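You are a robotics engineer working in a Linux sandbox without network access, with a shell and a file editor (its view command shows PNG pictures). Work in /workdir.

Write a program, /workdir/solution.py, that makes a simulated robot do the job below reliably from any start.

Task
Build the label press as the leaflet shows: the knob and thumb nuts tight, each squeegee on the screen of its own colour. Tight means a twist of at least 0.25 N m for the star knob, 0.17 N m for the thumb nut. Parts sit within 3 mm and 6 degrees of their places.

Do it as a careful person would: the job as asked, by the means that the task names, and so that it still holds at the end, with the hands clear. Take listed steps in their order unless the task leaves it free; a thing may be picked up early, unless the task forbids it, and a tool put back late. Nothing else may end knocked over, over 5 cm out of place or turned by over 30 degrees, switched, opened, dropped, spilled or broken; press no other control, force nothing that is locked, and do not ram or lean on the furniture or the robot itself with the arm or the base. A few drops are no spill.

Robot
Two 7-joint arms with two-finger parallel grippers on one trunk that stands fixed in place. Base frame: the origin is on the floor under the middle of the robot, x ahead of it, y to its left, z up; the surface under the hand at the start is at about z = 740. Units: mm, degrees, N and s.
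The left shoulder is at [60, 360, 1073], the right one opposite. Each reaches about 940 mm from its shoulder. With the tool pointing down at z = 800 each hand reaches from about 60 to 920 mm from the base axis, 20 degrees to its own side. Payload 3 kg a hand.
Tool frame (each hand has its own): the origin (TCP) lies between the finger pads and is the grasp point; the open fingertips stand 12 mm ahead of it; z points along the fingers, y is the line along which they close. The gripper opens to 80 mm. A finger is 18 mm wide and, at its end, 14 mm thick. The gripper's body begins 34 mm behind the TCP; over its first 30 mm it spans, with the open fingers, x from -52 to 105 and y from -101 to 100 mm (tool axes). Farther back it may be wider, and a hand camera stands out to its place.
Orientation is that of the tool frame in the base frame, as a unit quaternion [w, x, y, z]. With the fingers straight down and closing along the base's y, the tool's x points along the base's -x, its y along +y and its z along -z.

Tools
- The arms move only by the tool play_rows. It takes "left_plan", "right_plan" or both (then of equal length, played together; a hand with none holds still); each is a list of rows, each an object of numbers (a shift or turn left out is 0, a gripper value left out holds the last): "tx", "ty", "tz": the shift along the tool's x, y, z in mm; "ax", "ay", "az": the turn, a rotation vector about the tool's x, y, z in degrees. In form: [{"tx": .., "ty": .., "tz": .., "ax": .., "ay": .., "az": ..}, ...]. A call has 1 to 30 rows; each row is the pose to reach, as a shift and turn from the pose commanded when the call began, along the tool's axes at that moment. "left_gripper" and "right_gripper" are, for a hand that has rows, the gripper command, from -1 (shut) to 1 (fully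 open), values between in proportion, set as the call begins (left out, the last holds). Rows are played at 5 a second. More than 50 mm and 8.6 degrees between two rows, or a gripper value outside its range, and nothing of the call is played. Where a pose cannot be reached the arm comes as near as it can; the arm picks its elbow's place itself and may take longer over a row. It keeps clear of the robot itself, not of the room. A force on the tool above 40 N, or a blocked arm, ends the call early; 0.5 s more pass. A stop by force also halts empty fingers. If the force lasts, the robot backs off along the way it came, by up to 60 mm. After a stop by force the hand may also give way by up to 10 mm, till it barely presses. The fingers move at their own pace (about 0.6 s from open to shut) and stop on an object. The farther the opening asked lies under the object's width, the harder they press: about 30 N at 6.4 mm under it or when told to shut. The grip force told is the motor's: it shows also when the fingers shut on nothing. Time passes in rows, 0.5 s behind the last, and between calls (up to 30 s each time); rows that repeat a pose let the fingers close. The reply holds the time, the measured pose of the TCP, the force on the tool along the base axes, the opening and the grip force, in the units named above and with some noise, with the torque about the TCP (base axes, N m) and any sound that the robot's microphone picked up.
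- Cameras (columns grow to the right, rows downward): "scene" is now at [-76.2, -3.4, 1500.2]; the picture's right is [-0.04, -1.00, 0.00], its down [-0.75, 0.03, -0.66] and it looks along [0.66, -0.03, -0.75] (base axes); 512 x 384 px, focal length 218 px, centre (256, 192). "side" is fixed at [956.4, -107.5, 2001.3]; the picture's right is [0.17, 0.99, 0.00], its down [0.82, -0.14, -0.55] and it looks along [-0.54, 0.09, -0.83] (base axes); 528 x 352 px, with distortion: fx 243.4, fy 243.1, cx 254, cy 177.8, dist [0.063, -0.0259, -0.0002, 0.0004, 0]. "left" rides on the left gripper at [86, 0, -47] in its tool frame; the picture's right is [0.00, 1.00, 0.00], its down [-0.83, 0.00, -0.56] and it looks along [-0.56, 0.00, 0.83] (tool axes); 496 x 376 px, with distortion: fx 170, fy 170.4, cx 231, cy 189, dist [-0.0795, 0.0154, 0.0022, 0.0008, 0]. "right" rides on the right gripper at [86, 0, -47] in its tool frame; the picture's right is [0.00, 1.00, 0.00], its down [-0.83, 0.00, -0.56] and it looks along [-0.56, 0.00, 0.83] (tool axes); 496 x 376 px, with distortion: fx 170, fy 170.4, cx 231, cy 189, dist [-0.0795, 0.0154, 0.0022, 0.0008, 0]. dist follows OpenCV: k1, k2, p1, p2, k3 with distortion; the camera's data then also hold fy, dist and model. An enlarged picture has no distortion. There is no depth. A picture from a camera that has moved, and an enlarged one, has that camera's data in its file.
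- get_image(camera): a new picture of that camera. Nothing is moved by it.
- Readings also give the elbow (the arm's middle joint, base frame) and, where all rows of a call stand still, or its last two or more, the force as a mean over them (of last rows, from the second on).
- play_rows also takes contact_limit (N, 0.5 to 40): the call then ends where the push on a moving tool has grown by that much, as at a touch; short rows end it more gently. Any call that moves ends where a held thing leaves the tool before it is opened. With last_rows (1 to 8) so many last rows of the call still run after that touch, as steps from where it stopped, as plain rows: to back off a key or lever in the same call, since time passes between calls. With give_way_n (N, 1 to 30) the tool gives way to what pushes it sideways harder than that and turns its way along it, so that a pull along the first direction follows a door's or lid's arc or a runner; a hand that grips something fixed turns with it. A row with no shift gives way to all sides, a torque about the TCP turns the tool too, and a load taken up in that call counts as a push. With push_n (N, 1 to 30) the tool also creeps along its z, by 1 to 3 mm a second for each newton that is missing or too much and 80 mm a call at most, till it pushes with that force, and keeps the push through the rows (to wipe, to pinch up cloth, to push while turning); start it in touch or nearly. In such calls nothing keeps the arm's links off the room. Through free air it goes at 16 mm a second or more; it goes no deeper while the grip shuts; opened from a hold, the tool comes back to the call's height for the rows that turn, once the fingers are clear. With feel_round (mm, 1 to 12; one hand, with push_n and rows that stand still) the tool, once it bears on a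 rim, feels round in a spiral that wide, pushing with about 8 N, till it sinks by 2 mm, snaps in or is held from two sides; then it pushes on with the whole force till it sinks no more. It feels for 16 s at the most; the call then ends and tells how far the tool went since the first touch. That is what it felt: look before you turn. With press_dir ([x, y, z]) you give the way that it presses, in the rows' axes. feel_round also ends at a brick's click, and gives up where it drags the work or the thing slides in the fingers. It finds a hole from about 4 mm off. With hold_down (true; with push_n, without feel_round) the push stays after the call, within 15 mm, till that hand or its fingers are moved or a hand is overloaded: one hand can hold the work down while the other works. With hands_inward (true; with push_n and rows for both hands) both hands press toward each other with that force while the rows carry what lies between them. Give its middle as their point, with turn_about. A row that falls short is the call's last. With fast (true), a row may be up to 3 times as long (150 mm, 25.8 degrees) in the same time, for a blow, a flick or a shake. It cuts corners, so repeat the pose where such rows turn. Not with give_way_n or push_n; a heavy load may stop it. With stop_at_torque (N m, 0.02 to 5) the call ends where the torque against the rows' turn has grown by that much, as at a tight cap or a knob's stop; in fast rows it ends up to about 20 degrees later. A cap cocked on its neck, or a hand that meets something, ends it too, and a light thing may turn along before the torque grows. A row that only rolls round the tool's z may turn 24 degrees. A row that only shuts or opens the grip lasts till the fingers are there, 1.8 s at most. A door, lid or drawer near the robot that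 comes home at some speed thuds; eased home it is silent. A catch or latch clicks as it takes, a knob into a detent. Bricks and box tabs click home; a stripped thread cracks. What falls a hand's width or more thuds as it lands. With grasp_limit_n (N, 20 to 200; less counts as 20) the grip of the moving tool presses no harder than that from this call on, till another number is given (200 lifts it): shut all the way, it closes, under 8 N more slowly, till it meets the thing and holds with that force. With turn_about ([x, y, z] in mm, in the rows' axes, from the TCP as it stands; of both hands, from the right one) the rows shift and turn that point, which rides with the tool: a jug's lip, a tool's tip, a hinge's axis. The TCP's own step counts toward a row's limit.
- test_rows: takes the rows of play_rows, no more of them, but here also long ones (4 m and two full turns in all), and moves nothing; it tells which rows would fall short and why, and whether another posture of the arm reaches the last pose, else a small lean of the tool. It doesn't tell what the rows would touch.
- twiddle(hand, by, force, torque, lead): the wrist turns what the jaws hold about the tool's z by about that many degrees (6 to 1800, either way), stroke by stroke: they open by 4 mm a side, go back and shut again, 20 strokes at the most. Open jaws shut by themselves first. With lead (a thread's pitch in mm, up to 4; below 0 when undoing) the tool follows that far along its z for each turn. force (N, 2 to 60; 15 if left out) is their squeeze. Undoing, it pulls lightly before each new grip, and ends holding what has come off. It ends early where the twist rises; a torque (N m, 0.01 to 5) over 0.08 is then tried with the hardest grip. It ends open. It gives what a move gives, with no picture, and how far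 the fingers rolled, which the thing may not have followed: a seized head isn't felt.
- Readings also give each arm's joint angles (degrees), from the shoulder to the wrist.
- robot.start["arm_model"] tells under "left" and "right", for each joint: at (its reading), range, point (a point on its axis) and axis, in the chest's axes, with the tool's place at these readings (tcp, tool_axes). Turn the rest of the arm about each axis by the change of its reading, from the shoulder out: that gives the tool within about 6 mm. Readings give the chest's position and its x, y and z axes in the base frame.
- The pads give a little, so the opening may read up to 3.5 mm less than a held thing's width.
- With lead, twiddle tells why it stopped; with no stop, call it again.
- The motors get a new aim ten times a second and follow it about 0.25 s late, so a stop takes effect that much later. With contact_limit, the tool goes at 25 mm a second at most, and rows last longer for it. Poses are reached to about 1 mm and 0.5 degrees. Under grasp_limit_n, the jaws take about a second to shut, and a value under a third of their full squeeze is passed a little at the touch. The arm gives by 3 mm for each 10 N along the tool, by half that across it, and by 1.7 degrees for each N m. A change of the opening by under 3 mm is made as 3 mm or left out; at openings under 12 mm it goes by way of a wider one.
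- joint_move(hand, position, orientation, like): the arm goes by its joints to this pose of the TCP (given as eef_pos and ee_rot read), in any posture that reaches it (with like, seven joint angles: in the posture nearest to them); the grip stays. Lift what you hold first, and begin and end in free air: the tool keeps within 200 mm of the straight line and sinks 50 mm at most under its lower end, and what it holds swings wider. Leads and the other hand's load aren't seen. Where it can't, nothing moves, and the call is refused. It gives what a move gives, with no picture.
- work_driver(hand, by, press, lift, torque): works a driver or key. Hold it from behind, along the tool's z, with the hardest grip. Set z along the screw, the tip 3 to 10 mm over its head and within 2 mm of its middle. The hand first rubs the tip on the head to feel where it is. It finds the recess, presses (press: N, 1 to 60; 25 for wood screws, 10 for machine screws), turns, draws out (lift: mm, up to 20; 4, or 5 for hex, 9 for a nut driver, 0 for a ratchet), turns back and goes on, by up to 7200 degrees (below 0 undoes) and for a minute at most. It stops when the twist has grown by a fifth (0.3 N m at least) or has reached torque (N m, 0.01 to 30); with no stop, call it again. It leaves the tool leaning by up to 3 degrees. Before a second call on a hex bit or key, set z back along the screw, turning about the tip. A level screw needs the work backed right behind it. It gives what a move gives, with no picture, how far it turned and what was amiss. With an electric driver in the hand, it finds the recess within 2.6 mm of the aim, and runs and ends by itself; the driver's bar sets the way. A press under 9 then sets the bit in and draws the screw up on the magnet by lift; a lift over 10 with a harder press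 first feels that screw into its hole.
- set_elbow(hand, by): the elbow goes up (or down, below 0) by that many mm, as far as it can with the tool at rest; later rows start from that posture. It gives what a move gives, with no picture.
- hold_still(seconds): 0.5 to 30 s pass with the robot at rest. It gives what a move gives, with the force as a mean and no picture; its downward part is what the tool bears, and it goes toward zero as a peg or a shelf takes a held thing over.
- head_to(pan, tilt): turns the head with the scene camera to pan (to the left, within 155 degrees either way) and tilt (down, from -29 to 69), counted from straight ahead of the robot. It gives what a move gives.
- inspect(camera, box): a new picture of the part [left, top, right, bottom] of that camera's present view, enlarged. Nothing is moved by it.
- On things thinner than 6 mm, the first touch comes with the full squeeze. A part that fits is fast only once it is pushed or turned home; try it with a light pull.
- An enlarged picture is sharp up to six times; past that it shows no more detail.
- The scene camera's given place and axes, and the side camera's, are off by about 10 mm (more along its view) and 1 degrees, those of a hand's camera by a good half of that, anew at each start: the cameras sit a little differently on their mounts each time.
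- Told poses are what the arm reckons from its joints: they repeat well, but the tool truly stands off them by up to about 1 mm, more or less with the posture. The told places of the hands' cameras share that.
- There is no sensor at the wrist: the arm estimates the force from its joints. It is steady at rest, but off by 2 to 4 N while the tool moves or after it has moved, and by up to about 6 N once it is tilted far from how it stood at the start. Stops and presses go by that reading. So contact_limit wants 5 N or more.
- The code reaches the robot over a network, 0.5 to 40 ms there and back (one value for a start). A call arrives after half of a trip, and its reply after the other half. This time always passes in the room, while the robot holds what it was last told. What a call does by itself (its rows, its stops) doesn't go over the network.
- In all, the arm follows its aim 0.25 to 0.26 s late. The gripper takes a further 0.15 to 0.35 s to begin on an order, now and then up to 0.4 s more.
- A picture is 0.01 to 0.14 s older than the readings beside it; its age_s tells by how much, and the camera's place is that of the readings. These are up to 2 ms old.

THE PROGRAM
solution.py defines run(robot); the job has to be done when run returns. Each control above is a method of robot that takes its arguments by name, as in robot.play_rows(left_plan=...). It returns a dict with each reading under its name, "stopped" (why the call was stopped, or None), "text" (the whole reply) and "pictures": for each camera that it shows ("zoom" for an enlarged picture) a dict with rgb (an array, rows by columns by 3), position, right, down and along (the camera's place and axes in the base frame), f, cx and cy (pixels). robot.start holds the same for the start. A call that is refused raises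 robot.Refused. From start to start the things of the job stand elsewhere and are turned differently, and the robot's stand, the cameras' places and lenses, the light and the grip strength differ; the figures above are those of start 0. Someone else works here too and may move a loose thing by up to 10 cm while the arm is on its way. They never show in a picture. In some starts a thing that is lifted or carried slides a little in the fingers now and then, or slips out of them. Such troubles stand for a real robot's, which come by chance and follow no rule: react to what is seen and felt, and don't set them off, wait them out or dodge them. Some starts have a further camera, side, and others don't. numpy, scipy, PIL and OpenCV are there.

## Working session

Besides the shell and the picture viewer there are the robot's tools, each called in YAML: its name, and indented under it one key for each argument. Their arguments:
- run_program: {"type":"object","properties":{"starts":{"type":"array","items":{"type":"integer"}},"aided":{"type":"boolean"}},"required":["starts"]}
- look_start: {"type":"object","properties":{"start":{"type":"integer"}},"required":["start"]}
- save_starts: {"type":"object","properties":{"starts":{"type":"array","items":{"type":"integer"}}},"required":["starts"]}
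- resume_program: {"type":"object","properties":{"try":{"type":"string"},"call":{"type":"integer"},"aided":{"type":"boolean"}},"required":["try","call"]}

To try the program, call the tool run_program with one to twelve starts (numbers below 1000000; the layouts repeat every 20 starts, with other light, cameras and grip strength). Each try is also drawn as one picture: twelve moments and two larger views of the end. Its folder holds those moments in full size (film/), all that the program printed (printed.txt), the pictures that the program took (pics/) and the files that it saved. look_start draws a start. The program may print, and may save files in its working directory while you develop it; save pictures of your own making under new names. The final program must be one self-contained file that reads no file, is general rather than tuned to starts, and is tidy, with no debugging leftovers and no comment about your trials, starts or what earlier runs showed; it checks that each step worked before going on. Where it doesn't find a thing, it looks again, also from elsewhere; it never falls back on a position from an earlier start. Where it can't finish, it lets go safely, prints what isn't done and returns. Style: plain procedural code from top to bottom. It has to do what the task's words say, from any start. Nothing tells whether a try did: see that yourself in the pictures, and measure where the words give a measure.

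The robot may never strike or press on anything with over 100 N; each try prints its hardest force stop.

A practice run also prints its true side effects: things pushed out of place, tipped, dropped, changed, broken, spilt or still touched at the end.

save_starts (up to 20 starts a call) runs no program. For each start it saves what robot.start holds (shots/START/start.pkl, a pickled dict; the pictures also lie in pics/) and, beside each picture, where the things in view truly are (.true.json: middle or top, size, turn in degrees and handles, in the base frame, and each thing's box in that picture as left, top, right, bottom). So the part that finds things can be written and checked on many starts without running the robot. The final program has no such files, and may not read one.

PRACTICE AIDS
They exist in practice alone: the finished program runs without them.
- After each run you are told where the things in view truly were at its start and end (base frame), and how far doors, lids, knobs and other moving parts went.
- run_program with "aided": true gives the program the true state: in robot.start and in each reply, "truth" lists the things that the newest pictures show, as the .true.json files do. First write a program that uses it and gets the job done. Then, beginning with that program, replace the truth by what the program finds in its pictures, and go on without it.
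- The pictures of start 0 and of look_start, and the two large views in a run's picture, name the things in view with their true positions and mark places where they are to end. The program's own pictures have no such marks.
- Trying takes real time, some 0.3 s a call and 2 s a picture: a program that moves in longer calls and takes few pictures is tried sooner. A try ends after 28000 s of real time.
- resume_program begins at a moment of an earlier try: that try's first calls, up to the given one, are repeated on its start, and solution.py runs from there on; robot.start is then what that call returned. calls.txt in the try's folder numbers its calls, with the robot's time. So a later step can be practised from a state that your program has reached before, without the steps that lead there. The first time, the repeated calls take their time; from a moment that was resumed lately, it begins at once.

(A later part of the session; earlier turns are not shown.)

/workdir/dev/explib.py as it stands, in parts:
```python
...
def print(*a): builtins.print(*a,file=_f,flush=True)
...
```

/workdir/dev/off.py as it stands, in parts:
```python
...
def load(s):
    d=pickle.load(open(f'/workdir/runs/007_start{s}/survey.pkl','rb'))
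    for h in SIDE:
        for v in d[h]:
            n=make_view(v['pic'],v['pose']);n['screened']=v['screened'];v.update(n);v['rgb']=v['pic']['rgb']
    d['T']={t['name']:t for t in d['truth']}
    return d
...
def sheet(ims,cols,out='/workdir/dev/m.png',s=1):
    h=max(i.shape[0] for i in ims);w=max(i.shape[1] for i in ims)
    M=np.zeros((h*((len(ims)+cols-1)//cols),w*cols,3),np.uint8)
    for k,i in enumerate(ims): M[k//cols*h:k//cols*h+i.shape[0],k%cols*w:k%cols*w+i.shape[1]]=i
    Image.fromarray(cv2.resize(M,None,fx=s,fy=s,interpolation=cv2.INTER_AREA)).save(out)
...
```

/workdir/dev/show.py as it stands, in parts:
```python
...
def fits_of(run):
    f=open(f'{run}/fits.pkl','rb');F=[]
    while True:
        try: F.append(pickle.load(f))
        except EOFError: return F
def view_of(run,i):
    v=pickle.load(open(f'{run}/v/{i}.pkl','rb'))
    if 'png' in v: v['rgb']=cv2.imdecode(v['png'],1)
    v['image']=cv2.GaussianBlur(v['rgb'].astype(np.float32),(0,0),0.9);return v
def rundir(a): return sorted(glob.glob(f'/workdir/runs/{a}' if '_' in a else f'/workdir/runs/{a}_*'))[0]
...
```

View /workdir/dev/m.png

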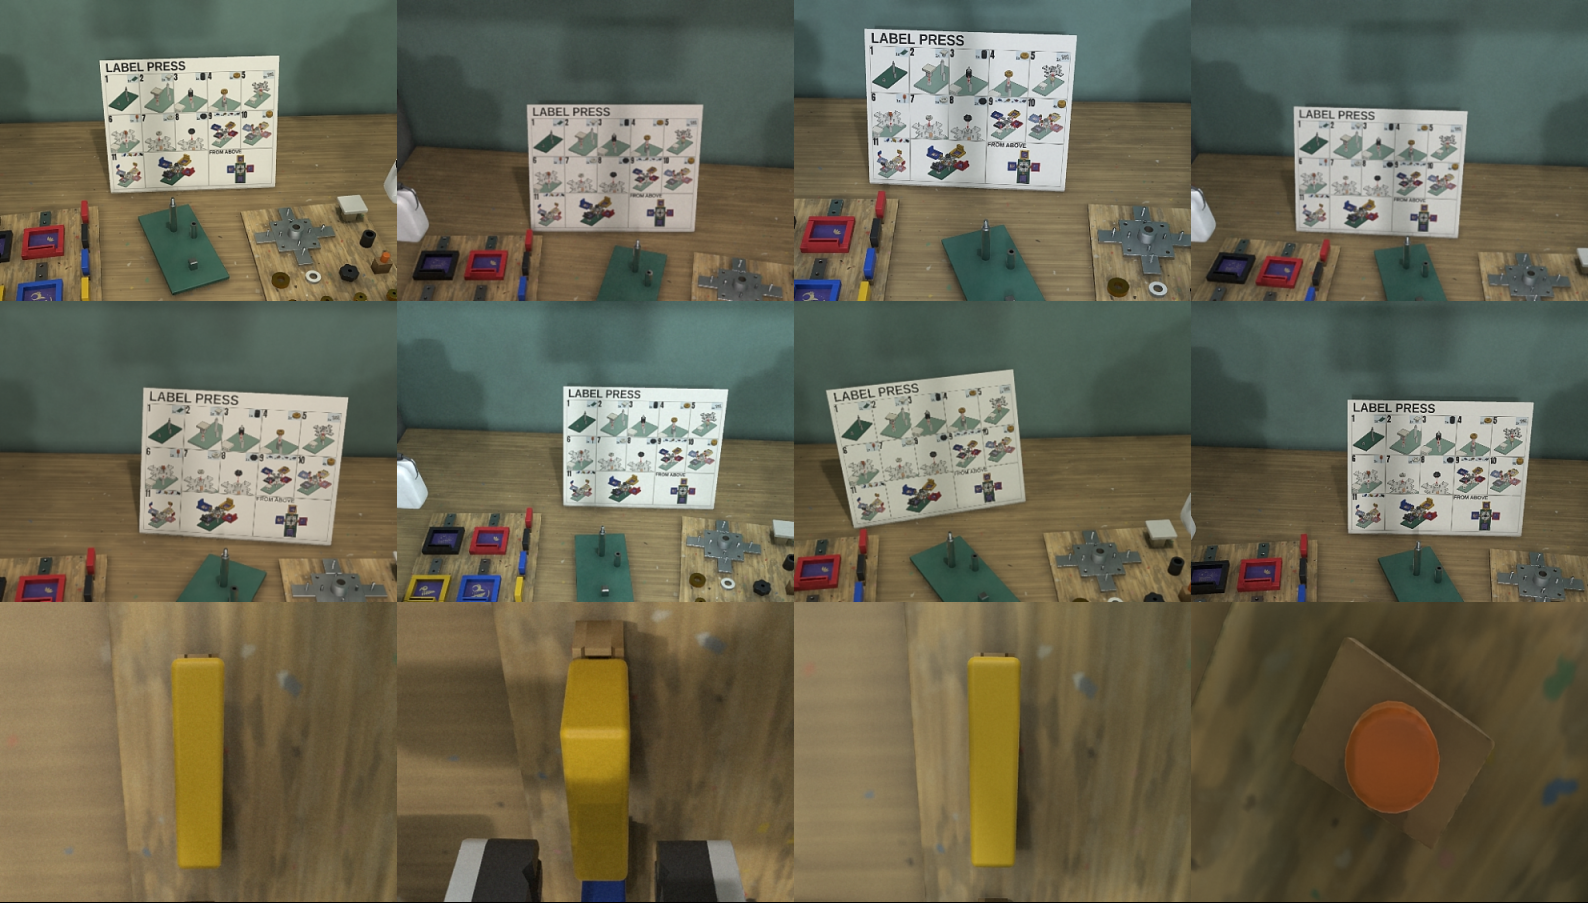

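```bash
cd /workdir/dev; python3 - <<'E'
exec(open('pf.py').read())
S=pickle.load(open('/workdir/shots/0/start.pkl','rb'))
m=S['arm_model']['left'];print(m.keys())
for j in m['joints'] if 'joints' in m else m: print(j)
ims=[]
for r in ('018_start1','018_start9'):
    run=rundir(r);F=fits_of(run)
    for k,n in(('pin',0),('squeegee',0),('squeegee',1)):
        f=[f for f in F if f['kind']==k and len(f['ids'])==2][n];i=f['ids'][1]
        if r=='018_start1' or k=='pin': ims+=[view_of(run,j)['rgb'] for j in (i,i+1,i+3)]
sheet([cv2.resize(i,None,fx=.75,fy=.75,interpolation=cv2.INTER_AREA) for i in ims],4)
E
grep -h test_rows ../dev/e*.py | head -3
```

```text
dict_keys(['at', 'range', 'point', 'axis', 'slides', 'tcp', 'tool_axes'])
at
range
point
axis
slides
tcp
tool_axes
```

View /workdir/dev/m.png

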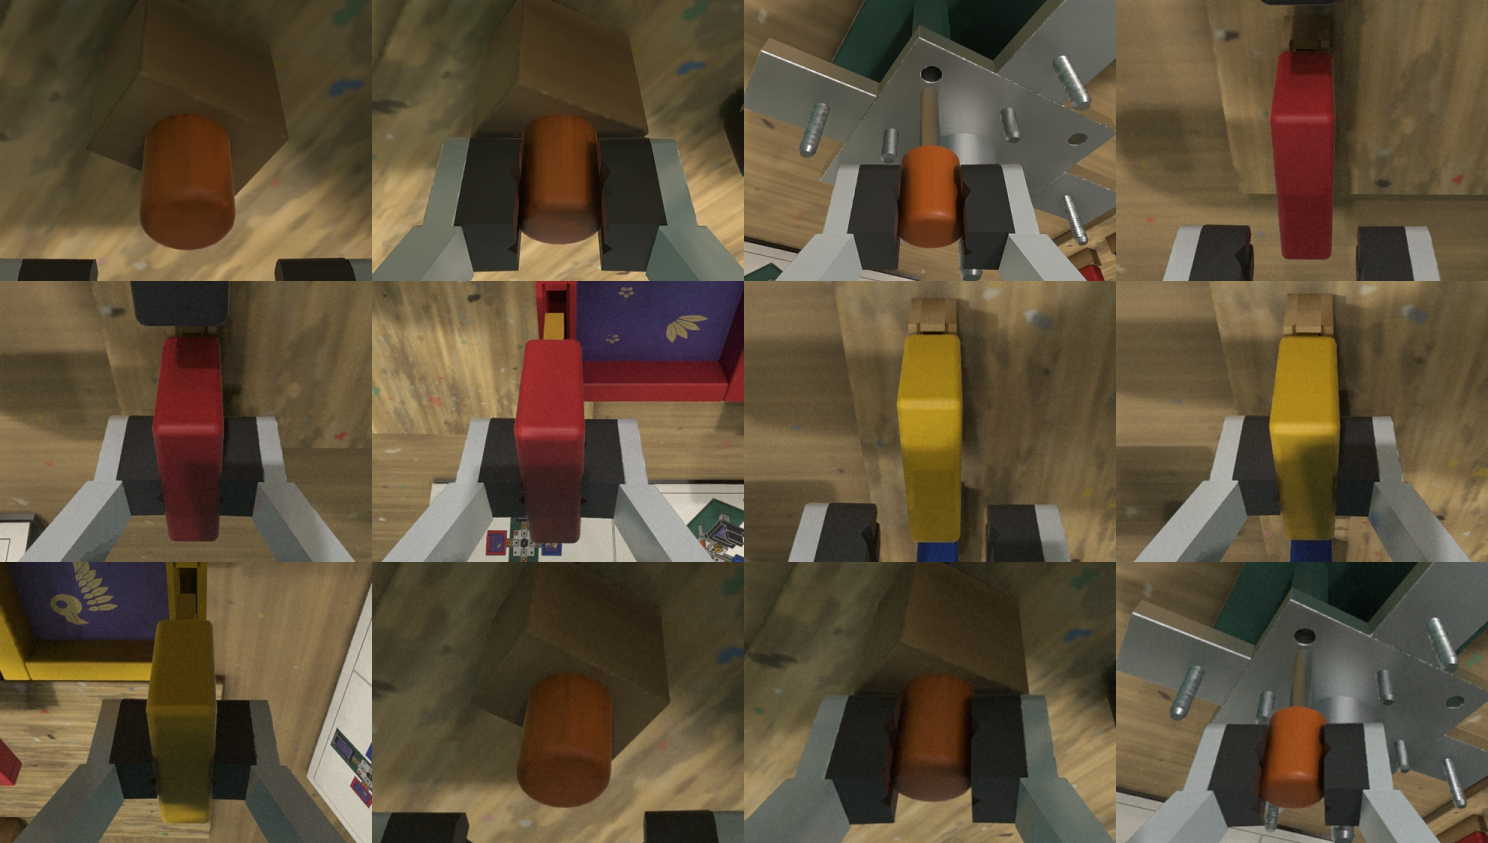

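```bash
cd /workdir; ls; ls src dev; wc -l src/*; nproc; free -g
```

```text
__pycache__
dev
pics
runs
shots
solution.py
src
start0
dev:
all.png
ba.py
e1.py
e2.py
e3.py
e4.py
explib.py
g1.py
g2.py
g3.py
g4.py
g5.py
m.png
m2.png
mk.sh
mont.py
mounts.pkl
multi.py
off.py
orth.py
pf.py
quick.py
show.py
t1.py
t2.py
t3.py
t4.py
t5.py
t6.py
vis.py
wrap.py

src:
p00_head.py
p10_geom.py
p20_parts.py
p30_edges.py
p40_fit.py
p50_motion.py
p60_camera.py
p70_find.py
p75_plan.py
p80_handle.py
p90_run.py
   24 src/p00_head.py
   68 src/p10_geom.py
   78 src/p20_parts.py
  145 src/p30_edges.py
   81 src/p40_fit.py
  146 src/p50_motion.py
  116 src/p60_camera.py
  128 src/p70_find.py
   74 src/p75_plan.py
  203 src/p80_handle.py
   54 src/p90_run.py
 1117 total
2
               total        used        free      shared  buff/cache   available
Mem:               3           0           3           0           0           3
Swap:              0           0           0
```

```bash
cd /workdir; cat src/p00_head.py src/p10_geom.py src/p20_parts.py src/p30_edges.py
```

```text
"""Builds the label press in the leaflet's order.

Each hand calibrates its camera, finds the parts by colour and shape, and measures both the held part
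and its seat just before fitting it. Lengths are in mm, angles in degrees, poses are 4 x 4 matrices.
"""
import functools
import itertools

import cv2
import numpy as np
from numpy.linalg import inv, norm
from scipy.optimize import least_squares
from scipy.spatial.transform import Rotation

UP = np.array([0.0, 0.0, 1.0])
SIDE = {"left": 1, "right": -1}
TABLE_Z, BOARD_Z = 740.0, 749.0
TRAVEL_Z = 900.0

state = {}


class Trouble(Exception):
    """A step that could not be done."""


# ---------------------------------------------------------------- frames and shapes

def turn_z(degrees):
    return Rotation.from_euler("z", degrees, degrees=True).as_matrix()


def turn_by(vector):
    return Rotation.from_rotvec(vector, degrees=True).as_matrix()


def frame(position=(0, 0, 0), rotation=np.eye(3)):
    matrix = np.eye(4)
    matrix[:3, :3], matrix[:3, 3] = rotation, position
    return matrix


def flat(x, y, z, yaw=0.0):
    return frame((x, y, z), turn_z(yaw))


def apply(pose, points):
    return np.asarray(points, float) @ pose[:3, :3].T + pose[:3, 3]


def yaw_of(pose):
    return np.degrees(np.arctan2(pose[1, 0] - pose[0, 1], pose[0, 0] + pose[1, 1]))


def wrap(angle, period=360.0):
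    return (angle + period / 2) % period - period / 2


def unit(vectors):
    return vectors / np.maximum(norm(vectors, axis=-1, keepdims=True), 1e-9)


def box(x0, x1, y0, y1, z0, z1, fillet=0.0):
    return "box", np.array([x0, y0, z0], float), np.array([x1, y1, z1], float), fillet


def rod(x, y, radius, z0, z1):
    return "rod", np.array([x, y]), radius, z0, z1


def hole(x, y, radius, z):
    return "hole", np.array([x, y]), radius, z


def lobed(radius, depth, lobes, z0, z1):
    return "lobed", radius, depth, lobes, z0, z1


def distance_to(solids, points):
    """How far each point lies from the nearest solid; below 0 inside one."""
    nearest = np.full(len(points), np.inf)
    for solid in solids:
        if solid[0] == "hole":
            continue
        if solid[0] == "box":
            over = np.maximum(solid[1] - points, points - solid[2])
        else:
            centre, radius = solid[1:3] if solid[0] == "rod" else (0, solid[1] - solid[2] / 3)
            over = np.c_[norm(points[:, :2] - centre, axis=1) - radius,
                         np.maximum(solid[-2] - points[:, 2], points[:, 2] - solid[-1])]
        nearest = np.minimum(nearest, norm(np.maximum(over, 0), axis=1) + np.minimum(over.max(1), 0))
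    return nearest


# ---------------------------------------------------------------- the parts
# Each part's frame has its origin in the middle of its underside, z up.

QUARTERS = ((1, 0), (0, 1), (-1, 0), (0, -1))
POST = (0.0, 50.0)
COLOURS = ("red", "yellow", "black", "blue")
ARM_YAW = {"black": 0.0, "red": 90.0, "yellow": 180.0, "blue": 270.0}

SOLIDS = {
    "base": [box(-65, 65, -125, 125, 0, 12, 1.5), rod(*POST, 7.9, 12, 88.4), rod(*POST, 4, 90, 104.6),
             rod(36, 14, 7.9, 12, 51), hole(36, 14, 3.8, 51), box(-8, 8, -82, -66, 12, 32.6)],
    "platen": [box(-12.7, 12.7, -12.7, 12.7, 0, 34), box(-28, 28, -28, 28, 34, 44, 3.0)],
    "spacer": [rod(0, 0, 14, 0, 30), hole(0, 0, 8.55, 30)],
    "ring": [rod(0, 0, 19, 0, 10), hole(0, 0, 8.55, 10)],
    "collar": [rod(0, 0, 16, 0, 8), hole(0, 0, 8.55, 8)],
    "hub": [box(-48, 48, -48, 48, 0, 7.8), rod(0, 0, 17, 7.8, 30), hole(0, 0, 8.55, 30),
            box(48, 92, -16, 16, 0, 7.8), box(-92, -48, -16, 16, 0, 7.8),
            box(-16, 16, 48, 92, 0, 7.8), box(-16, 16, -92, -48, 0, 7.8)]
           + [solid for x, y in QUARTERS for solid in (rod(34 * x, 34 * y, 3, 7.8, 19.7), rod(64 * x, 64 * y, 3, 7.8, 27.5),
                                                       hole(36 * (x + y), 36 * (x - y), 3.75, 7.9))],
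    "pin": [rod(0, 0, 3, 0, 28), rod(0, 0, 7.95, 28.3, 45)],
    "knob": [lobed(19.5, 2.9, 6, 0, 19.7), hole(0, 0, 4.3, 19.7)],
    "nut": [rod(0, 0, 11.8, 0, 16), hole(0, 0, 3.3, 16)],
    "screen": [box(-45, 45, 4, 16, 0, 14), box(-45, 45, -72, -60, 0, 14), box(-45, -33, -60, 4, 0, 14),
               box(33, 45, -60, 4, 0, 14), box(-33, 33, -60, 4, 0, 0.6), box(-11.8, 11.8, 16, 72, 0, 10),
               hole(0, 32, 3.8, 10), hole(0, 62, 3.8, 10), box(-29, 29, -72, -69, 14, 27), box(-29, 29, -63, -60, 14, 27),
               box(-29, -26, -69, -63, 14, 27), box(26, 29, -69, -63, 14, 27)],
    "squeegee": [box(-25, 25, -2, 2, 0, 12), box(-27, 27, -7, 7, 12, 38, 2.2)],
    "leaflet": [box(0.36 * z, 150, -215, 215, z, z + 20) for z in range(0, 280, 20)],
}
HEIGHT = {"base": 106, "platen": 44, "spacer": 30, "ring": 10, "collar": 8, "hub": 30, "pin": 46, "knob": 20,
          "nut": 16, "screen": 27, "squeegee": 38, "leaflet": 280}
RADIUS = {"base": 142, "platen": 40, "spacer": 14, "ring": 19, "collar": 16, "hub": 94, "pin": 8, "knob": 20,
          "nut": 12, "screen": 85, "squeegee": 28, "leaflet": 265}
# The turn after which a part looks the same again; round parts have none.
PERIOD = {"base": 360, "platen": 90, "hub": 90, "knob": 60, "screen": 360, "squeegee": 180}

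# For each part, in the leaflet's order: the hand that fits it, the part that carries it and its pose on that part.
PLAN = {"platen": ("right", "base", flat(0, -74, 12)), "spacer": ("right", "base", flat(*POST, 12)),
        "ring": ("right", "base", flat(*POST, 42)), "hub": ("right", "base", flat(*POST, 52)),
        "pin": ("right", "hub", flat(36, -36, -20)), "collar": ("right", "hub", flat(0, 0, 30)),
        "knob": ("right", "base", flat(*POST, 90))}
PLAN.update({f"{c} screen": ("left", "hub", flat(0, 0, 0, ARM_YAW[c]) @ flat(0, -96, 8)) for c in COLOURS})
PLAN.update({f"{c} nut": ("right", "hub", flat(0, 0, 0, ARM_YAW[c]) @ flat(0, -64, 18)) for c in COLOURS})
PLAN.update({f"{c} squeegee": ("left", f"{c} screen", flat(0, -66, 15)) for c in COLOURS})

# How the pads can hold each part: the grip point, the part's width there and the turns of the hand.
ANY_TURN = range(0, 360, 30)
GRIPS = {"base": [((0, -74, 28), 16, (0, 90, 180, 270))], "platen": [((0, 0, 43), 56, (0, 90, 180, 270))],
         "spacer": [((0, 0, 30), 28, ANY_TURN)], "ring": [((0, 0, 13.5), 38, ANY_TURN)],
         "hub": [((0, 0, 27), 34, (45, 135, 225, 315))], "pin": [((0, 0, 43), 16, ANY_TURN)],
         "collar": [((0, 0, 13.5), 32, ANY_TURN)], "knob": [((0, 0, 17), 37, range(0, 360, 60))],
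         "nut": [((0, 0, 18), 23.6, ANY_TURN)],
         "screen": [((0, 30, 14), 23.6, (270,)), ((39, -16, 16), 12, (90, 270)), ((-39, -16, 16), 12, (90, 270))],
         "squeegee": [((0, 0, 33), 14, (0, 180)), ((0, 0, 35), 54, (90, 270))]}
# How far above its seat a part meets its pin or hole, and how far above it the hand has to let go.
ENTRY = {"platen": 22, "spacer": 94, "ring": 64, "hub": 54, "pin": 28, "collar": 24, "knob": 16, "screen": 20,
         "nut": 10, "squeegee": 12}
SLIDE = {"spacer": 33, "ring": 20}
TORQUE = {"knob": 0.34, "nut": 0.24}
PITCH = {"knob": 1.25, "nut": 1.0}


def kind_of(name):
    return name.split()[-1]


def shown_solids(name):
    """The pin's shaft and a squeegee's blade are out of sight while the part stands."""
    return SOLIDS[kind_of(name)][kind_of(name) in ("pin", "squeegee"):]


def hand_solids(opening):
    fingers = [box(-9.5, 9.5, *sorted((side * (opening / 2 + low), side * (opening / 2 + high))), far, near)
               for side in (-1, 1) for low, high, near, far in ((0, 14, 12, -6), (5, 19, -6, -14), (7, 26, -14, -34))]
    return fingers + [box(-20, 20, -101, 101, -130, -34), box(-53, -20, -22, 22, -90, -45), rod(0, 0, 48, -230, -100)]


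# ---------------------------------------------------------------- matching shapes to pictures

def spaced(length, step):
    count = max(2, int(length / step))
    return (np.arange(count) + 0.5) / count


def box_edges(solid, eye, step):
    _, low, high, fillet = solid
    ends = np.array([low + fillet, high - fillet])
    for along, a, b in ((0, 1, 2), (1, 2, 0), (2, 0, 1)):
        share = spaced(ends[1, along] - ends[0, along], step)
        for i, j in ((0, 0), (0, 1), (1, 0), (1, 1)):
            faces = int((eye[a] > ends[i, a]) == i) + int((eye[b] > ends[j, b]) == j)
            if faces == 0 or (fillet and faces == 2):
                continue
            points = np.zeros((len(share), 3))
            points[:, along] = ends[0, along] + share * (ends[1, along] - ends[0, along])
            points[:, a], points[:, b] = ends[i, a], ends[j, b]
            tangents = np.tile(np.eye(3)[along], (len(share), 1))
            if fillet:
                out = unit(np.cross(tangents, points - eye))
                points += fillet * out * np.sign(out[:, [a]] * (2 * i - 1) + out[:, [b]] * (2 * j - 1))
            yield points, tangents


def round_edges(solid, eye, step):
    if solid[0] == "lobed":
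        _, radius, depth, lobes, *levels = solid
        centre = np.zeros(2)
    else:
        _, centre, radius, *levels = solid
        depth, lobes = 0.0, 0
    angle = 2 * np.pi * spaced(max(2 * np.pi * radius, 14 * step), step)
    out = np.c_[np.cos(angle), np.sin(angle)]
    side = np.c_[-out[:, 1], out[:, 0]]
    reach = radius - depth / 2 * (1 - np.cos(lobes * angle))
    rim = centre + reach[:, None] * out
    along = unit(reach[:, None] * side - (depth / 2 * lobes * np.sin(lobes * angle))[:, None] * out)
    facing = ((eye[:2] - rim) * np.c_[along[:, 1], -along[:, 0]]).sum(1) > 0
    for z in levels:
        cap = (eye[2] > z) == (z == levels[-1])
        seen = np.full(len(rim), cap) | (facing & (solid[0] != "hole"))
        yield np.c_[rim, np.full(len(rim), z)][seen], np.c_[along, np.zeros(len(rim))][seen]
    away = eye[:2] - centre
    if solid[0] == "rod" and norm(away) > radius:
        heights = levels[0] + spaced(levels[1] - levels[0], step) * (levels[1] - levels[0])
        for sign in (-1, 1):
            at = np.arctan2(away[1], away[0]) + sign * np.arccos(radius / norm(away))
            foot = centre + radius * np.array([np.cos(at), np.sin(at)])
            yield np.c_[np.tile(foot, (len(heights), 1)), heights], np.tile(UP, (len(heights), 1))


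def blocked(solids, points, eye, margin):
    """Which points the solids, grown by margin, hide from the eye."""
    ray = eye - points
    ray[np.abs(ray) < 1e-6] = 1e-6
    hidden = np.zeros(len(points), bool)
    for solid in solids:
        if solid[0] == "box":
            grow = margin - 0.45 * solid[3]
            a, b = (solid[1] - grow - points) / ray, (solid[2] + grow - points) / ray
            first, last = np.minimum(a, b).max(1), np.maximum(a, b).min(1)
        elif solid[0] == "hole":
            continue
        else:
            centre, radius = (solid[1], solid[2]) if solid[0] == "rod" else (0, solid[1] - solid[2] * (margin < 0))
            a, b = (solid[-2] - margin - points[:, 2]) / ray[:, 2], (solid[-1] + margin - points[:, 2]) / ray[:, 2]
            offset, speed = points[:, :2] - centre, (ray[:, :2] ** 2).sum(1)
            middle = -(offset * ray[:, :2]).sum(1) / speed
            square = middle ** 2 - ((offset ** 2).sum(1) - (radius + margin) ** 2) / speed
            half = np.where(square > 0, np.sqrt(np.abs(square)), -1.0)
            first, last = np.maximum(np.minimum(a, b), middle - half), np.minimum(np.maximum(a, b), middle + half)
        hidden |= (last > np.maximum(first, 0)) & (first < 1)
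    return hidden


def edges_of(solids, eye, step):
    pieces = [piece for solid in solids
              for piece in (box_edges if solid[0] == "box" else round_edges)(solid, eye, step)]
    return np.vstack([p for p, _ in pieces]), np.vstack([t for _, t in pieces])


def pixels_of(view, points):
    local = (np.asarray(points, float) - view["pose"][:3, 3]) @ view["pose"][:3, :3]
    x, y = (local[..., i] / np.maximum(local[..., 2], 1.0) for i in (0, 1))
    if view["lens"] is not None:
        k1, k2, p1, p2 = view["lens"][:4]
        r = x * x + y * y
        k = 1 + k1 * r + k2 * r * r
        x, y = x * k + 2 * p1 * x * y + p2 * (r + 2 * x * x), y * k + p1 * (r + 2 * y * y) + 2 * p2 * x * y
    return np.stack([x, y], -1) * view["focal"] + view["centre"]


def inside(view, pixels, border=4):
    height, width = view["image"].shape[:2]
    return ((pixels > border) & (pixels < (width - 1 - border, height - 1 - border))).all(-1)


def sample(image, pixels):
    grid = pixels.reshape(len(pixels), -1, 2).astype(np.float32)
    values = cv2.remap(image, grid, None, cv2.INTER_LINEAR, borderMode=cv2.BORDER_REPLICATE)
    return values.reshape(pixels.shape[:-1] + image.shape[2:])


def normals_of(view, points, tangents):
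    along = unit(pixels_of(view, points + 0.2 * tangents) - pixels_of(view, points))
    return np.stack([-along[..., 1], along[..., 0]], -1)


def visible_edges(view, solids, pose, step, others=()):
    """Edge points and directions of a posed shape that this view shows, in the shape's own frame."""
    eye = view["pose"][:3, 3]
    points, tangents = edges_of(solids, apply(inv(pose), eye), step)
    world = apply(pose, points)
    keep = ~blocked(solids, points, apply(inv(pose), eye), -0.15) & inside(view, pixels_of(view, world))
    for shape, place, margin in list(others) + view["screened"]:
        keep &= ~blocked(shape, apply(inv(place), world), apply(inv(place), eye), margin)
    return points[keep], tangents[keep]


def edge_offsets(view, pixels, normals, reach):
    """How far along its normal the likeliest edge lies from each pixel, and how clear that edge is."""
    steps = np.arange(-np.ceil(reach) - 1.5, np.ceil(reach) + 1.6, 0.5)
    sideways = np.c_[normals[:, 1], -normals[:, 0]]
    line = pixels[:, None] + steps[:, None] * normals[:, None]
    profile = sum(sample(view["image"], line + shift * sideways[:, None]) for shift in (-2, -1, 0, 1, 2)) / 5
    slope = norm(profile[:, 2:] - profile[:, :-2], axis=2)
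    before, middle, after, steps = slope[:, :-2], slope[:, 1:-1], slope[:, 2:], steps[2:-2]
    merit = np.where((middle > before) & (middle >= after), middle, 0) ** 0.7 * np.exp(-(steps / reach) ** 2)
    best = np.arange(len(pixels)), merit.argmax(1)
    bend = np.maximum(2 * middle[best] - before[best] - after[best], 1e-6)
    offsets = steps[best[1]] + np.clip(0.25 * (after[best] - before[best]) / bend, -0.25, 0.25)
    return offsets, np.clip(middle[best] / view["grain"] - 1.0, 0, 3) / 3 * (merit[best] > 0)


def make_view(picture, pose):
    image = cv2.GaussianBlur(picture["rgb"].astype(np.float32), (0, 0), 0.9)
    slope = norm(image[1:, 1:] - image[1:, :-1], axis=2), norm(image[1:, 1:] - image[:-1, 1:], axis=2)
    return {"image": image, "pose": pose, "lens": picture.get("dist"), "screened": [],
            "focal": np.array([picture["f"], picture.get("fy", picture["f"])]),
            "centre": np.array([picture["cx"], picture["cy"]]) - 0.5,
            "grain": max(0.6, float(np.median(np.minimum(*slope))) * 1.3)}
```

```bash
cd /workdir; cat src/p40_fit.py src/p50_motion.py src/p60_camera.py
```

```text
def edge_maps(view, slack):
    """For eight directions: how clear an edge of that direction lies within slack pixels."""
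    if ("maps", slack) not in view:
        dx, dy = (cv2.Sobel(view["image"], -1, *order, scale=0.125) for order in ((1, 0), (0, 1)))
        slopes = [norm(dx * np.cos(a) + dy * np.sin(a), axis=2).astype(np.float32) for a in np.arange(8) * np.pi / 8]
        disc = cv2.getStructuringElement(cv2.MORPH_ELLIPSE, (2 * slack + 1,) * 2)
        clear = [np.maximum(slopes[k] - slopes[(k + 4) % 8], 0) for k in range(8)]
        maps = [cv2.GaussianBlur(cv2.dilate(c / (c + 3 * view["grain"]), disc), (0, 0), 0.5 + slack / 2) for c in clear]
        view["maps", slack] = np.stack(maps)
    return view["maps", slack]


def scale_of(view, position):
    """Pixels per mm there."""
    return view["focal"][0] / max(20.0, apply(inv(view["pose"]), position)[2])


def grid(reach, step):
    counts = np.broadcast_to(np.ceil(np.asarray(reach, float) / step), 3)
    return np.array(list(itertools.product(*(np.arange(-n, n + 1) * step for n in counts))))


def best_match(view, solids, poses, shifts, step, others=()):
    """Tries every pose with every shift; gives the best score of the shape's edges and its pose."""
    best = 0.0, poses[0]
    maps = edge_maps(view, int(round(0.5 * step * scale_of(view, poses[0][:3, 3]))))
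    size = norm(np.ptp(edges_of(solids, 1e4 * UP, 10.0)[0], axis=0))
    for pose in poses:
        points, tangents = visible_edges(view, solids, pose, size / 28, others)
        if len(points) < 12:
            continue
        points = apply(pose, points)
        normals = normals_of(view, points, tangents @ pose[:3, :3].T)
        bins = np.round(np.arctan2(normals[:, 1], normals[:, 0]) * 8 / np.pi).astype(int) % 8
        pixels = pixels_of(view, points + shifts[:, None])
        shown = inside(view, pixels, 0)
        column, row = np.moveaxis(np.round(pixels * shown[..., None]).astype(int), -1, 0)
        scores = np.where(shown, maps[bins, row, column], 0.2).mean(1)
        if scores.max() > best[0]:
            best = scores.max(), shifted(pose, shifts[scores.argmax()])
    return best


def refine(views, solids, pose, spread, others=(), axes=None, reach=2.0):
    """Fits the shape's edges to the pictures; gives the pose and the share of edges that were met.

    spread is how far the pose may be off: three shifts and three turns, along and about the axes given.
    """
    axes = pose if axes is None else axes
    local, change, spread = inv(axes) @ pose, np.zeros(6), np.asarray(spread, float)

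    def posed(values):
        return axes @ frame(values[:3], turn_by(values[3:])) @ local

    for span in reach * np.array([1, 0.8, 0.55, 0.4, 0.25, 0.2]):
        pose, slopes, offsets, weights, limits = posed(change), [], [], [], []
        for view in views:
            scale = scale_of(view, pose[:3, 3])
            points, tangents = visible_edges(view, solids, pose, max(0.7, 4 / scale), others)
            if len(points) < 5:
                continue
            pixels = pixels_of(view, apply(pose, points))
            normals = normals_of(view, apply(pose, points), tangents @ pose[:3, :3].T)
            offset, clear = edge_offsets(view, pixels, normals, max(2.5, span * scale))
            moved = [pixels_of(view, apply(posed(change + 0.01 * d), points)) - pixels for d in np.eye(6)]
            slopes.append(100 * (np.array(moved) * normals).sum(2).T)
            offsets.append(offset)
            weights.append(clear)
            limits.append(np.full(len(offset), max(0.7, 0.2 * scale, 0.35 * span * scale)))
        if sum(map(len, offsets)) < 12:
            return pose, 0.0
        slopes, offsets, weights, limits = map(np.concatenate, (slopes, offsets, weights, limits))
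        update = np.zeros(6)
        for _ in range(6):
            weighted = slopes.T * weights / (1 + ((offsets - slopes @ update) / limits) ** 2) / (2.5 * limits) ** 2
            update = np.linalg.solve(weighted @ slopes + np.diag(spread ** -2), weighted @ offsets - change / spread ** 2)
        change += update
    met = np.abs(offsets - slopes @ update) < 1.5 * limits
    return posed(change), float(np.mean(met * np.minimum(2 * weights, 1)))


# ---------------------------------------------------------------- moving the arms

def act(name, **arguments):
    reply = getattr(state["robot"], name)(**arguments)
    if "left_eef_pos" in reply:
        state["readings"], state["settled"] = reply, name == "hold_still"
    return reply


def reading(hand, name):
    return state["readings"][f"{hand}_{name}"]


def tool_of(hand):
    w, x, y, z = reading(hand, "ee_rot")
    return frame(reading(hand, "eef_pos"), Rotation.from_quat([x, y, z, w]).as_matrix())


def settle():
    if not state["settled"]:
        act("hold_still", seconds=0.5)


def pointing_down(position, yaw=0.0, lean=0.0):
    """A tool pose. At yaw 0 the camera is on the robot's side; lean tips the fingers away from the camera."""
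    return frame(position, turn_z(yaw) @ turn_by([0, -lean, 0]) @ np.diag([-1.0, 1.0, -1.0]))


def shifted(pose, shift):
    return frame(shift) @ pose


def shoulder_of(hand):
    return np.array([60.0, 360.0 * SIDE[hand], 1073.0])


def bearing_of(hand, position):
    away = position - shoulder_of(hand)
    return np.degrees(np.arctan2(away[1], away[0]))


def twist_of(hand, pose):
    """How far the hand is turned from the middle of its range."""
    return wrap(yaw_of(pose @ pointing_down((0, 0, 0))) - bearing_of(hand, pose[:3, 3]) + 28 * SIDE[hand])


def stretch_of(hand, pose):
    """The distance from shoulder to wrist that this pose needs."""
    away = apply(inv(pose), shoulder_of(hand)) + [0, 0, 207]
    return np.hypot(norm(away[:2]) - 88, away[2])


def within_reach(hand, pose):
    return 300 < stretch_of(hand, pose) < 706 and abs(twist_of(hand, pose)) < 168


def play(hand, poses, **options):
    origin = inv(tool_of(hand))
    rows = []
    for pose in poses:
        step = origin @ pose
        numbers = np.r_[step[:3, 3], Rotation.from_matrix(step[:3, :3]).as_rotvec(degrees=True)]
        rows.append(dict(zip(("tx", "ty", "tz", "ax", "ay", "az"), map(float, numbers))))
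    return act("play_rows", **{hand + "_plan": rows}, **options)


def move(hand, goal, step=40.0, **options):
    """Goes straight to the pose, turning the way the wrist allows. Returns why it was stopped, if it was."""
    for _ in range(8):
        start = tool_of(hand)
        yaw = (twist_of(hand, goal) + bearing_of(hand, goal[:3, 3])
               - twist_of(hand, start) - bearing_of(hand, start[:3, 3]))
        tilt = Rotation.from_matrix(start[:3, :3].T @ turn_z(-yaw) @ goal[:3, :3]).as_rotvec(degrees=True)
        shift = goal[:3, 3] - start[:3, 3]
        count = int(max(norm(shift) / step, np.hypot(yaw, norm(tilt)) / 7.5)) + 1
        shares = np.arange(1, min(count, 22) + 1) / count
        reply = play(hand, [frame(start[:3, 3] + s * shift, turn_z(s * yaw) @ start[:3, :3] @ turn_by(s * tilt))
                            for s in shares], **options)
        if reply["stopped"] or count <= 22:
            break
    return reply["stopped"]


def miss_of(hand, goal):
    error = inv(tool_of(hand)) @ goal
    return norm(error[:3, 3]), np.degrees(Rotation.from_matrix(error[:3, :3]).magnitude())


def move_exactly(hand, goal):
    for _ in range(3):
        move(hand, goal, 15.0)
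        settle()
        if np.abs(tool_of(hand) - goal)[:3, 3].max() < 0.65 and miss_of(hand, goal)[1] < 0.55:
            break


def rise(hand, height=TRAVEL_Z):
    here = tool_of(hand)
    if here[2, 3] < height - 5:
        move(hand, shifted(here, (height - here[2, 3]) * UP), 25.0)


def arrive(hand, goal):
    """Goes straight to the pose and tells if the hand got there."""
    for step in (35.0, 25.0):
        stopped = move(hand, goal, step)
        if stopped:
            raise Trouble(f"the {hand} hand was stopped on its way: {stopped}")
        if miss_of(hand, goal)[0] < 6 and miss_of(hand, goal)[1] < 5:
            return True
    return False


def skew_of(hand):
    """How far the arm has wound itself round the shoulder."""
    return abs(wrap(reading(hand, "joint angles")[0] + SIDE[hand] * bearing_of(hand, tool_of(hand)[:3, 3])))


def travel(hand, goal):
    """Goes up, across at a safe height and down to the pose, by way of the parking place if the arm is wound up."""
    above = shifted(goal, max(0.0, TRAVEL_Z - goal[2, 3]) * UP)
    for again in (False, True):
        rise(hand)
        if again or (skew_of(hand) > 55 and miss_of(hand, above)[0] > 100):
            park(hand)
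        if arrive(hand, above) and (goal[2, 3] >= TRAVEL_Z or arrive(hand, goal)):
            note("  posture", hand, np.round(reading(hand, "joint angles")), round(skew_of(hand)))
            return
    raise Trouble(f"the {hand} hand did not get to where it was sent")


def set_jaws(hand, opening):
    act("play_rows", **{hand + "_plan": [{"tz": 0.0}] * 4, hand + "_gripper": float(np.clip(opening / 40 - 1, -1, 1))})
    return reading(hand, "gripper_width")


def park(hand):
    """Takes the hand to its own side, high up, and puts the elbow straight up."""
    pose = pointing_down((430, 400 * SIDE[hand], 1030))
    rise(hand)
    arrive(hand, pose)
    if skew_of(hand) > 20 or miss_of(hand, pose)[0] > 6:
        note("  swing", hand, np.round(reading(hand, "joint angles")))
        act("joint_move", hand=hand, position=pose[:3, 3].tolist(), orientation=[0, 0, 1, 0], like=[-6, -28, 0, 153, 0, 55, -6])


# ---------------------------------------------------------------- the hand cameras

def camera_of(hand):
    return tool_of(hand) @ state["mount"][hand]


def photograph(hand, points):
    """An enlarged picture that takes in these points."""
    settle()
    wide = dict(state["wide"][hand], pose=camera_of(hand))
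    pixels = pixels_of(wide, points)
    size = np.array(wide["image"].shape[1::-1], float)
    span = size * np.clip((np.ptp(pixels, axis=0) / size).max(), 1 / 6, 0.95)
    corner = np.clip((pixels.min(0) + pixels.max(0) - span) / 2, 0, size - span)
    reply = act("inspect", camera=hand, box=[int(round(v)) for v in np.r_[corner, corner + span]])
    view = make_view(reply["pictures"]["zoom"], wide["pose"])
    view.update(hand=hand, tool=tool_of(hand))
    view["screened"] = [(hand_solids(reading(hand, "gripper_width")), view["tool"], 1.2)]
    if state["held"]:
        view["screened"].append((SOLIDS[kind_of(state["held"])], view["tool"] @ state["in hand"], 2.0))
    return view


def ring_round(centre, radius):
    angles = np.radians(np.arange(0, 360, 30))
    return centre + radius * np.c_[np.cos(angles), np.sin(angles), 0 * angles]


def viewpoint(hand, target, distance, yaw=0.0, slant=15.0, lean=0.0):
    """The tool pose whose camera sees the target from this distance, slant degrees off the tool's axis."""
    pose = pointing_down((0, 0, 0), yaw, lean)
    sight = np.array([-np.sin(np.radians(slant)), 0, np.cos(np.radians(slant))])
    return shifted(pose, target - apply(pose, state["mount"][hand][:3, 3] + distance * sight))


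def rays_of(view, pixels):
    flat_rays = (np.asarray(pixels, float) - view["centre"]) / view["focal"]
    return unit(np.c_[flat_rays, np.ones(len(flat_rays))])


def on_level(view, pixels, height):
    rays = rays_of(view, pixels) @ view["pose"][:3, :3].T
    return view["pose"][:3, 3] + rays * ((height - view["pose"][2, 3]) / np.minimum(rays[:, 2:], -0.05))


def texture_marks(view, middle):
    """SIFT marks of the table, taken from the picture as it would look from straight above."""
    steps = np.arange(-220, 220, 0.8)
    x, y = np.meshgrid(middle[0] + steps, middle[1] + steps)
    pixels = pixels_of(view, np.dstack([x, y, np.full(x.shape, BOARD_Z)]))
    grey = cv2.cvtColor(sample(view["image"], pixels).astype(np.uint8), cv2.COLOR_RGB2GRAY)
    mask = inside(view, pixels, 12).astype(np.uint8)
    marks, codes = cv2.SIFT_create(1500, contrastThreshold=0.008, enable_precise_upscale=True).detectAndCompute(grey, mask)
    places = middle + np.array([(steps[0] + 0.8 * m.pt[0], steps[0] + 0.8 * m.pt[1], 0) for m in marks])
    return places, rays_of(view, pixels_of(view, places)), codes


def mount_from_texture(views, middle, mount):
    """The camera's pose on the hand that makes the rays to the same marks meet."""
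    pairs = []
    for (one, a), (two, b) in itertools.combinations([(v["tool"], texture_marks(v, middle)) for v in views], 2):
        found = [(m.queryIdx, m.trainIdx) for m, second in cv2.BFMatcher().knnMatch(a[2], b[2], k=2)
                 if m.distance < 0.78 * second.distance and norm(a[0][m.queryIdx] - b[0][m.trainIdx]) < 45]
        if found:
            i, j = np.array(found).T
            pairs.append((one, a[1][i], two, b[1][j]))

    def gaps(change):
        trial = mount @ frame(change[:3], turn_by(change[3:]))
        misses = [change / [40, 40, 40, 4, 4, 4]]
        for one, rays_one, two, rays_two in pairs:
            one, two = one @ trial, two @ trial
            misses.append(unit(np.cross(rays_one @ one[:3, :3].T, rays_two @ two[:3, :3].T)) @ (two - one)[:3, 3])
        return np.concatenate(misses)

    change = np.zeros(6)
    for scale in (4.0, 1.5, 0.5):
        change = least_squares(gaps, change, loss="cauchy", f_scale=scale).x
    return mount @ frame(change[:3], turn_by(change[3:])), int((np.abs(gaps(change)) < 1.0).sum())


def tray_middle(hand):
    return np.array([605.0, 310.0 * SIDE[hand], BOARD_Z])


def survey(hand):
    """Pictures of this hand's side of the table from several wrist turns."""
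    views = []
    for distance, yaw, slant, lean in ((330, 0, 12, 0), (280, 85, 22, 0), (280, 165, 18, 0),
                                       (270, 60, 30, -15), (270, -55, 25, 0), (290, 0, 15, 22)):
        travel(hand, viewpoint(hand, tray_middle(hand), distance, -yaw * SIDE[hand], slant, lean))
        act("hold_still", seconds=1.0)
        views.append(photograph(hand, ring_round(tray_middle(hand), 0.58 * distance)))
    return views


def calibrate(hand):
    """Finds how the camera sits on the hand and how it renders wood. Returns the survey's views."""
    picture = state["robot"].start["pictures"][hand]
    axes = state["start tool"][hand][:3, :3].T @ np.array([picture["right"], picture["down"], picture["along"]]).T
    state["mount"][hand] = frame((86, 0, -47), Rotation.from_matrix(axes).as_matrix())
    state["wide"][hand] = make_view(picture, None)
    views = []
    for _ in range(2):
        views += survey(hand)
        state["mount"][hand], marks = mount_from_texture(views, tray_middle(hand), state["mount"][hand])
        if marks > 200:
            break
    else:
        raise Trouble(f"the {hand} camera could not be calibrated")
    for view in views:
        view["pose"] = view["tool"] @ state["mount"][hand]
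    state["wood"][hand] = np.median([np.median(np.log(view["image"] + 8), (0, 1)) for view in views], 0)
    return views
```

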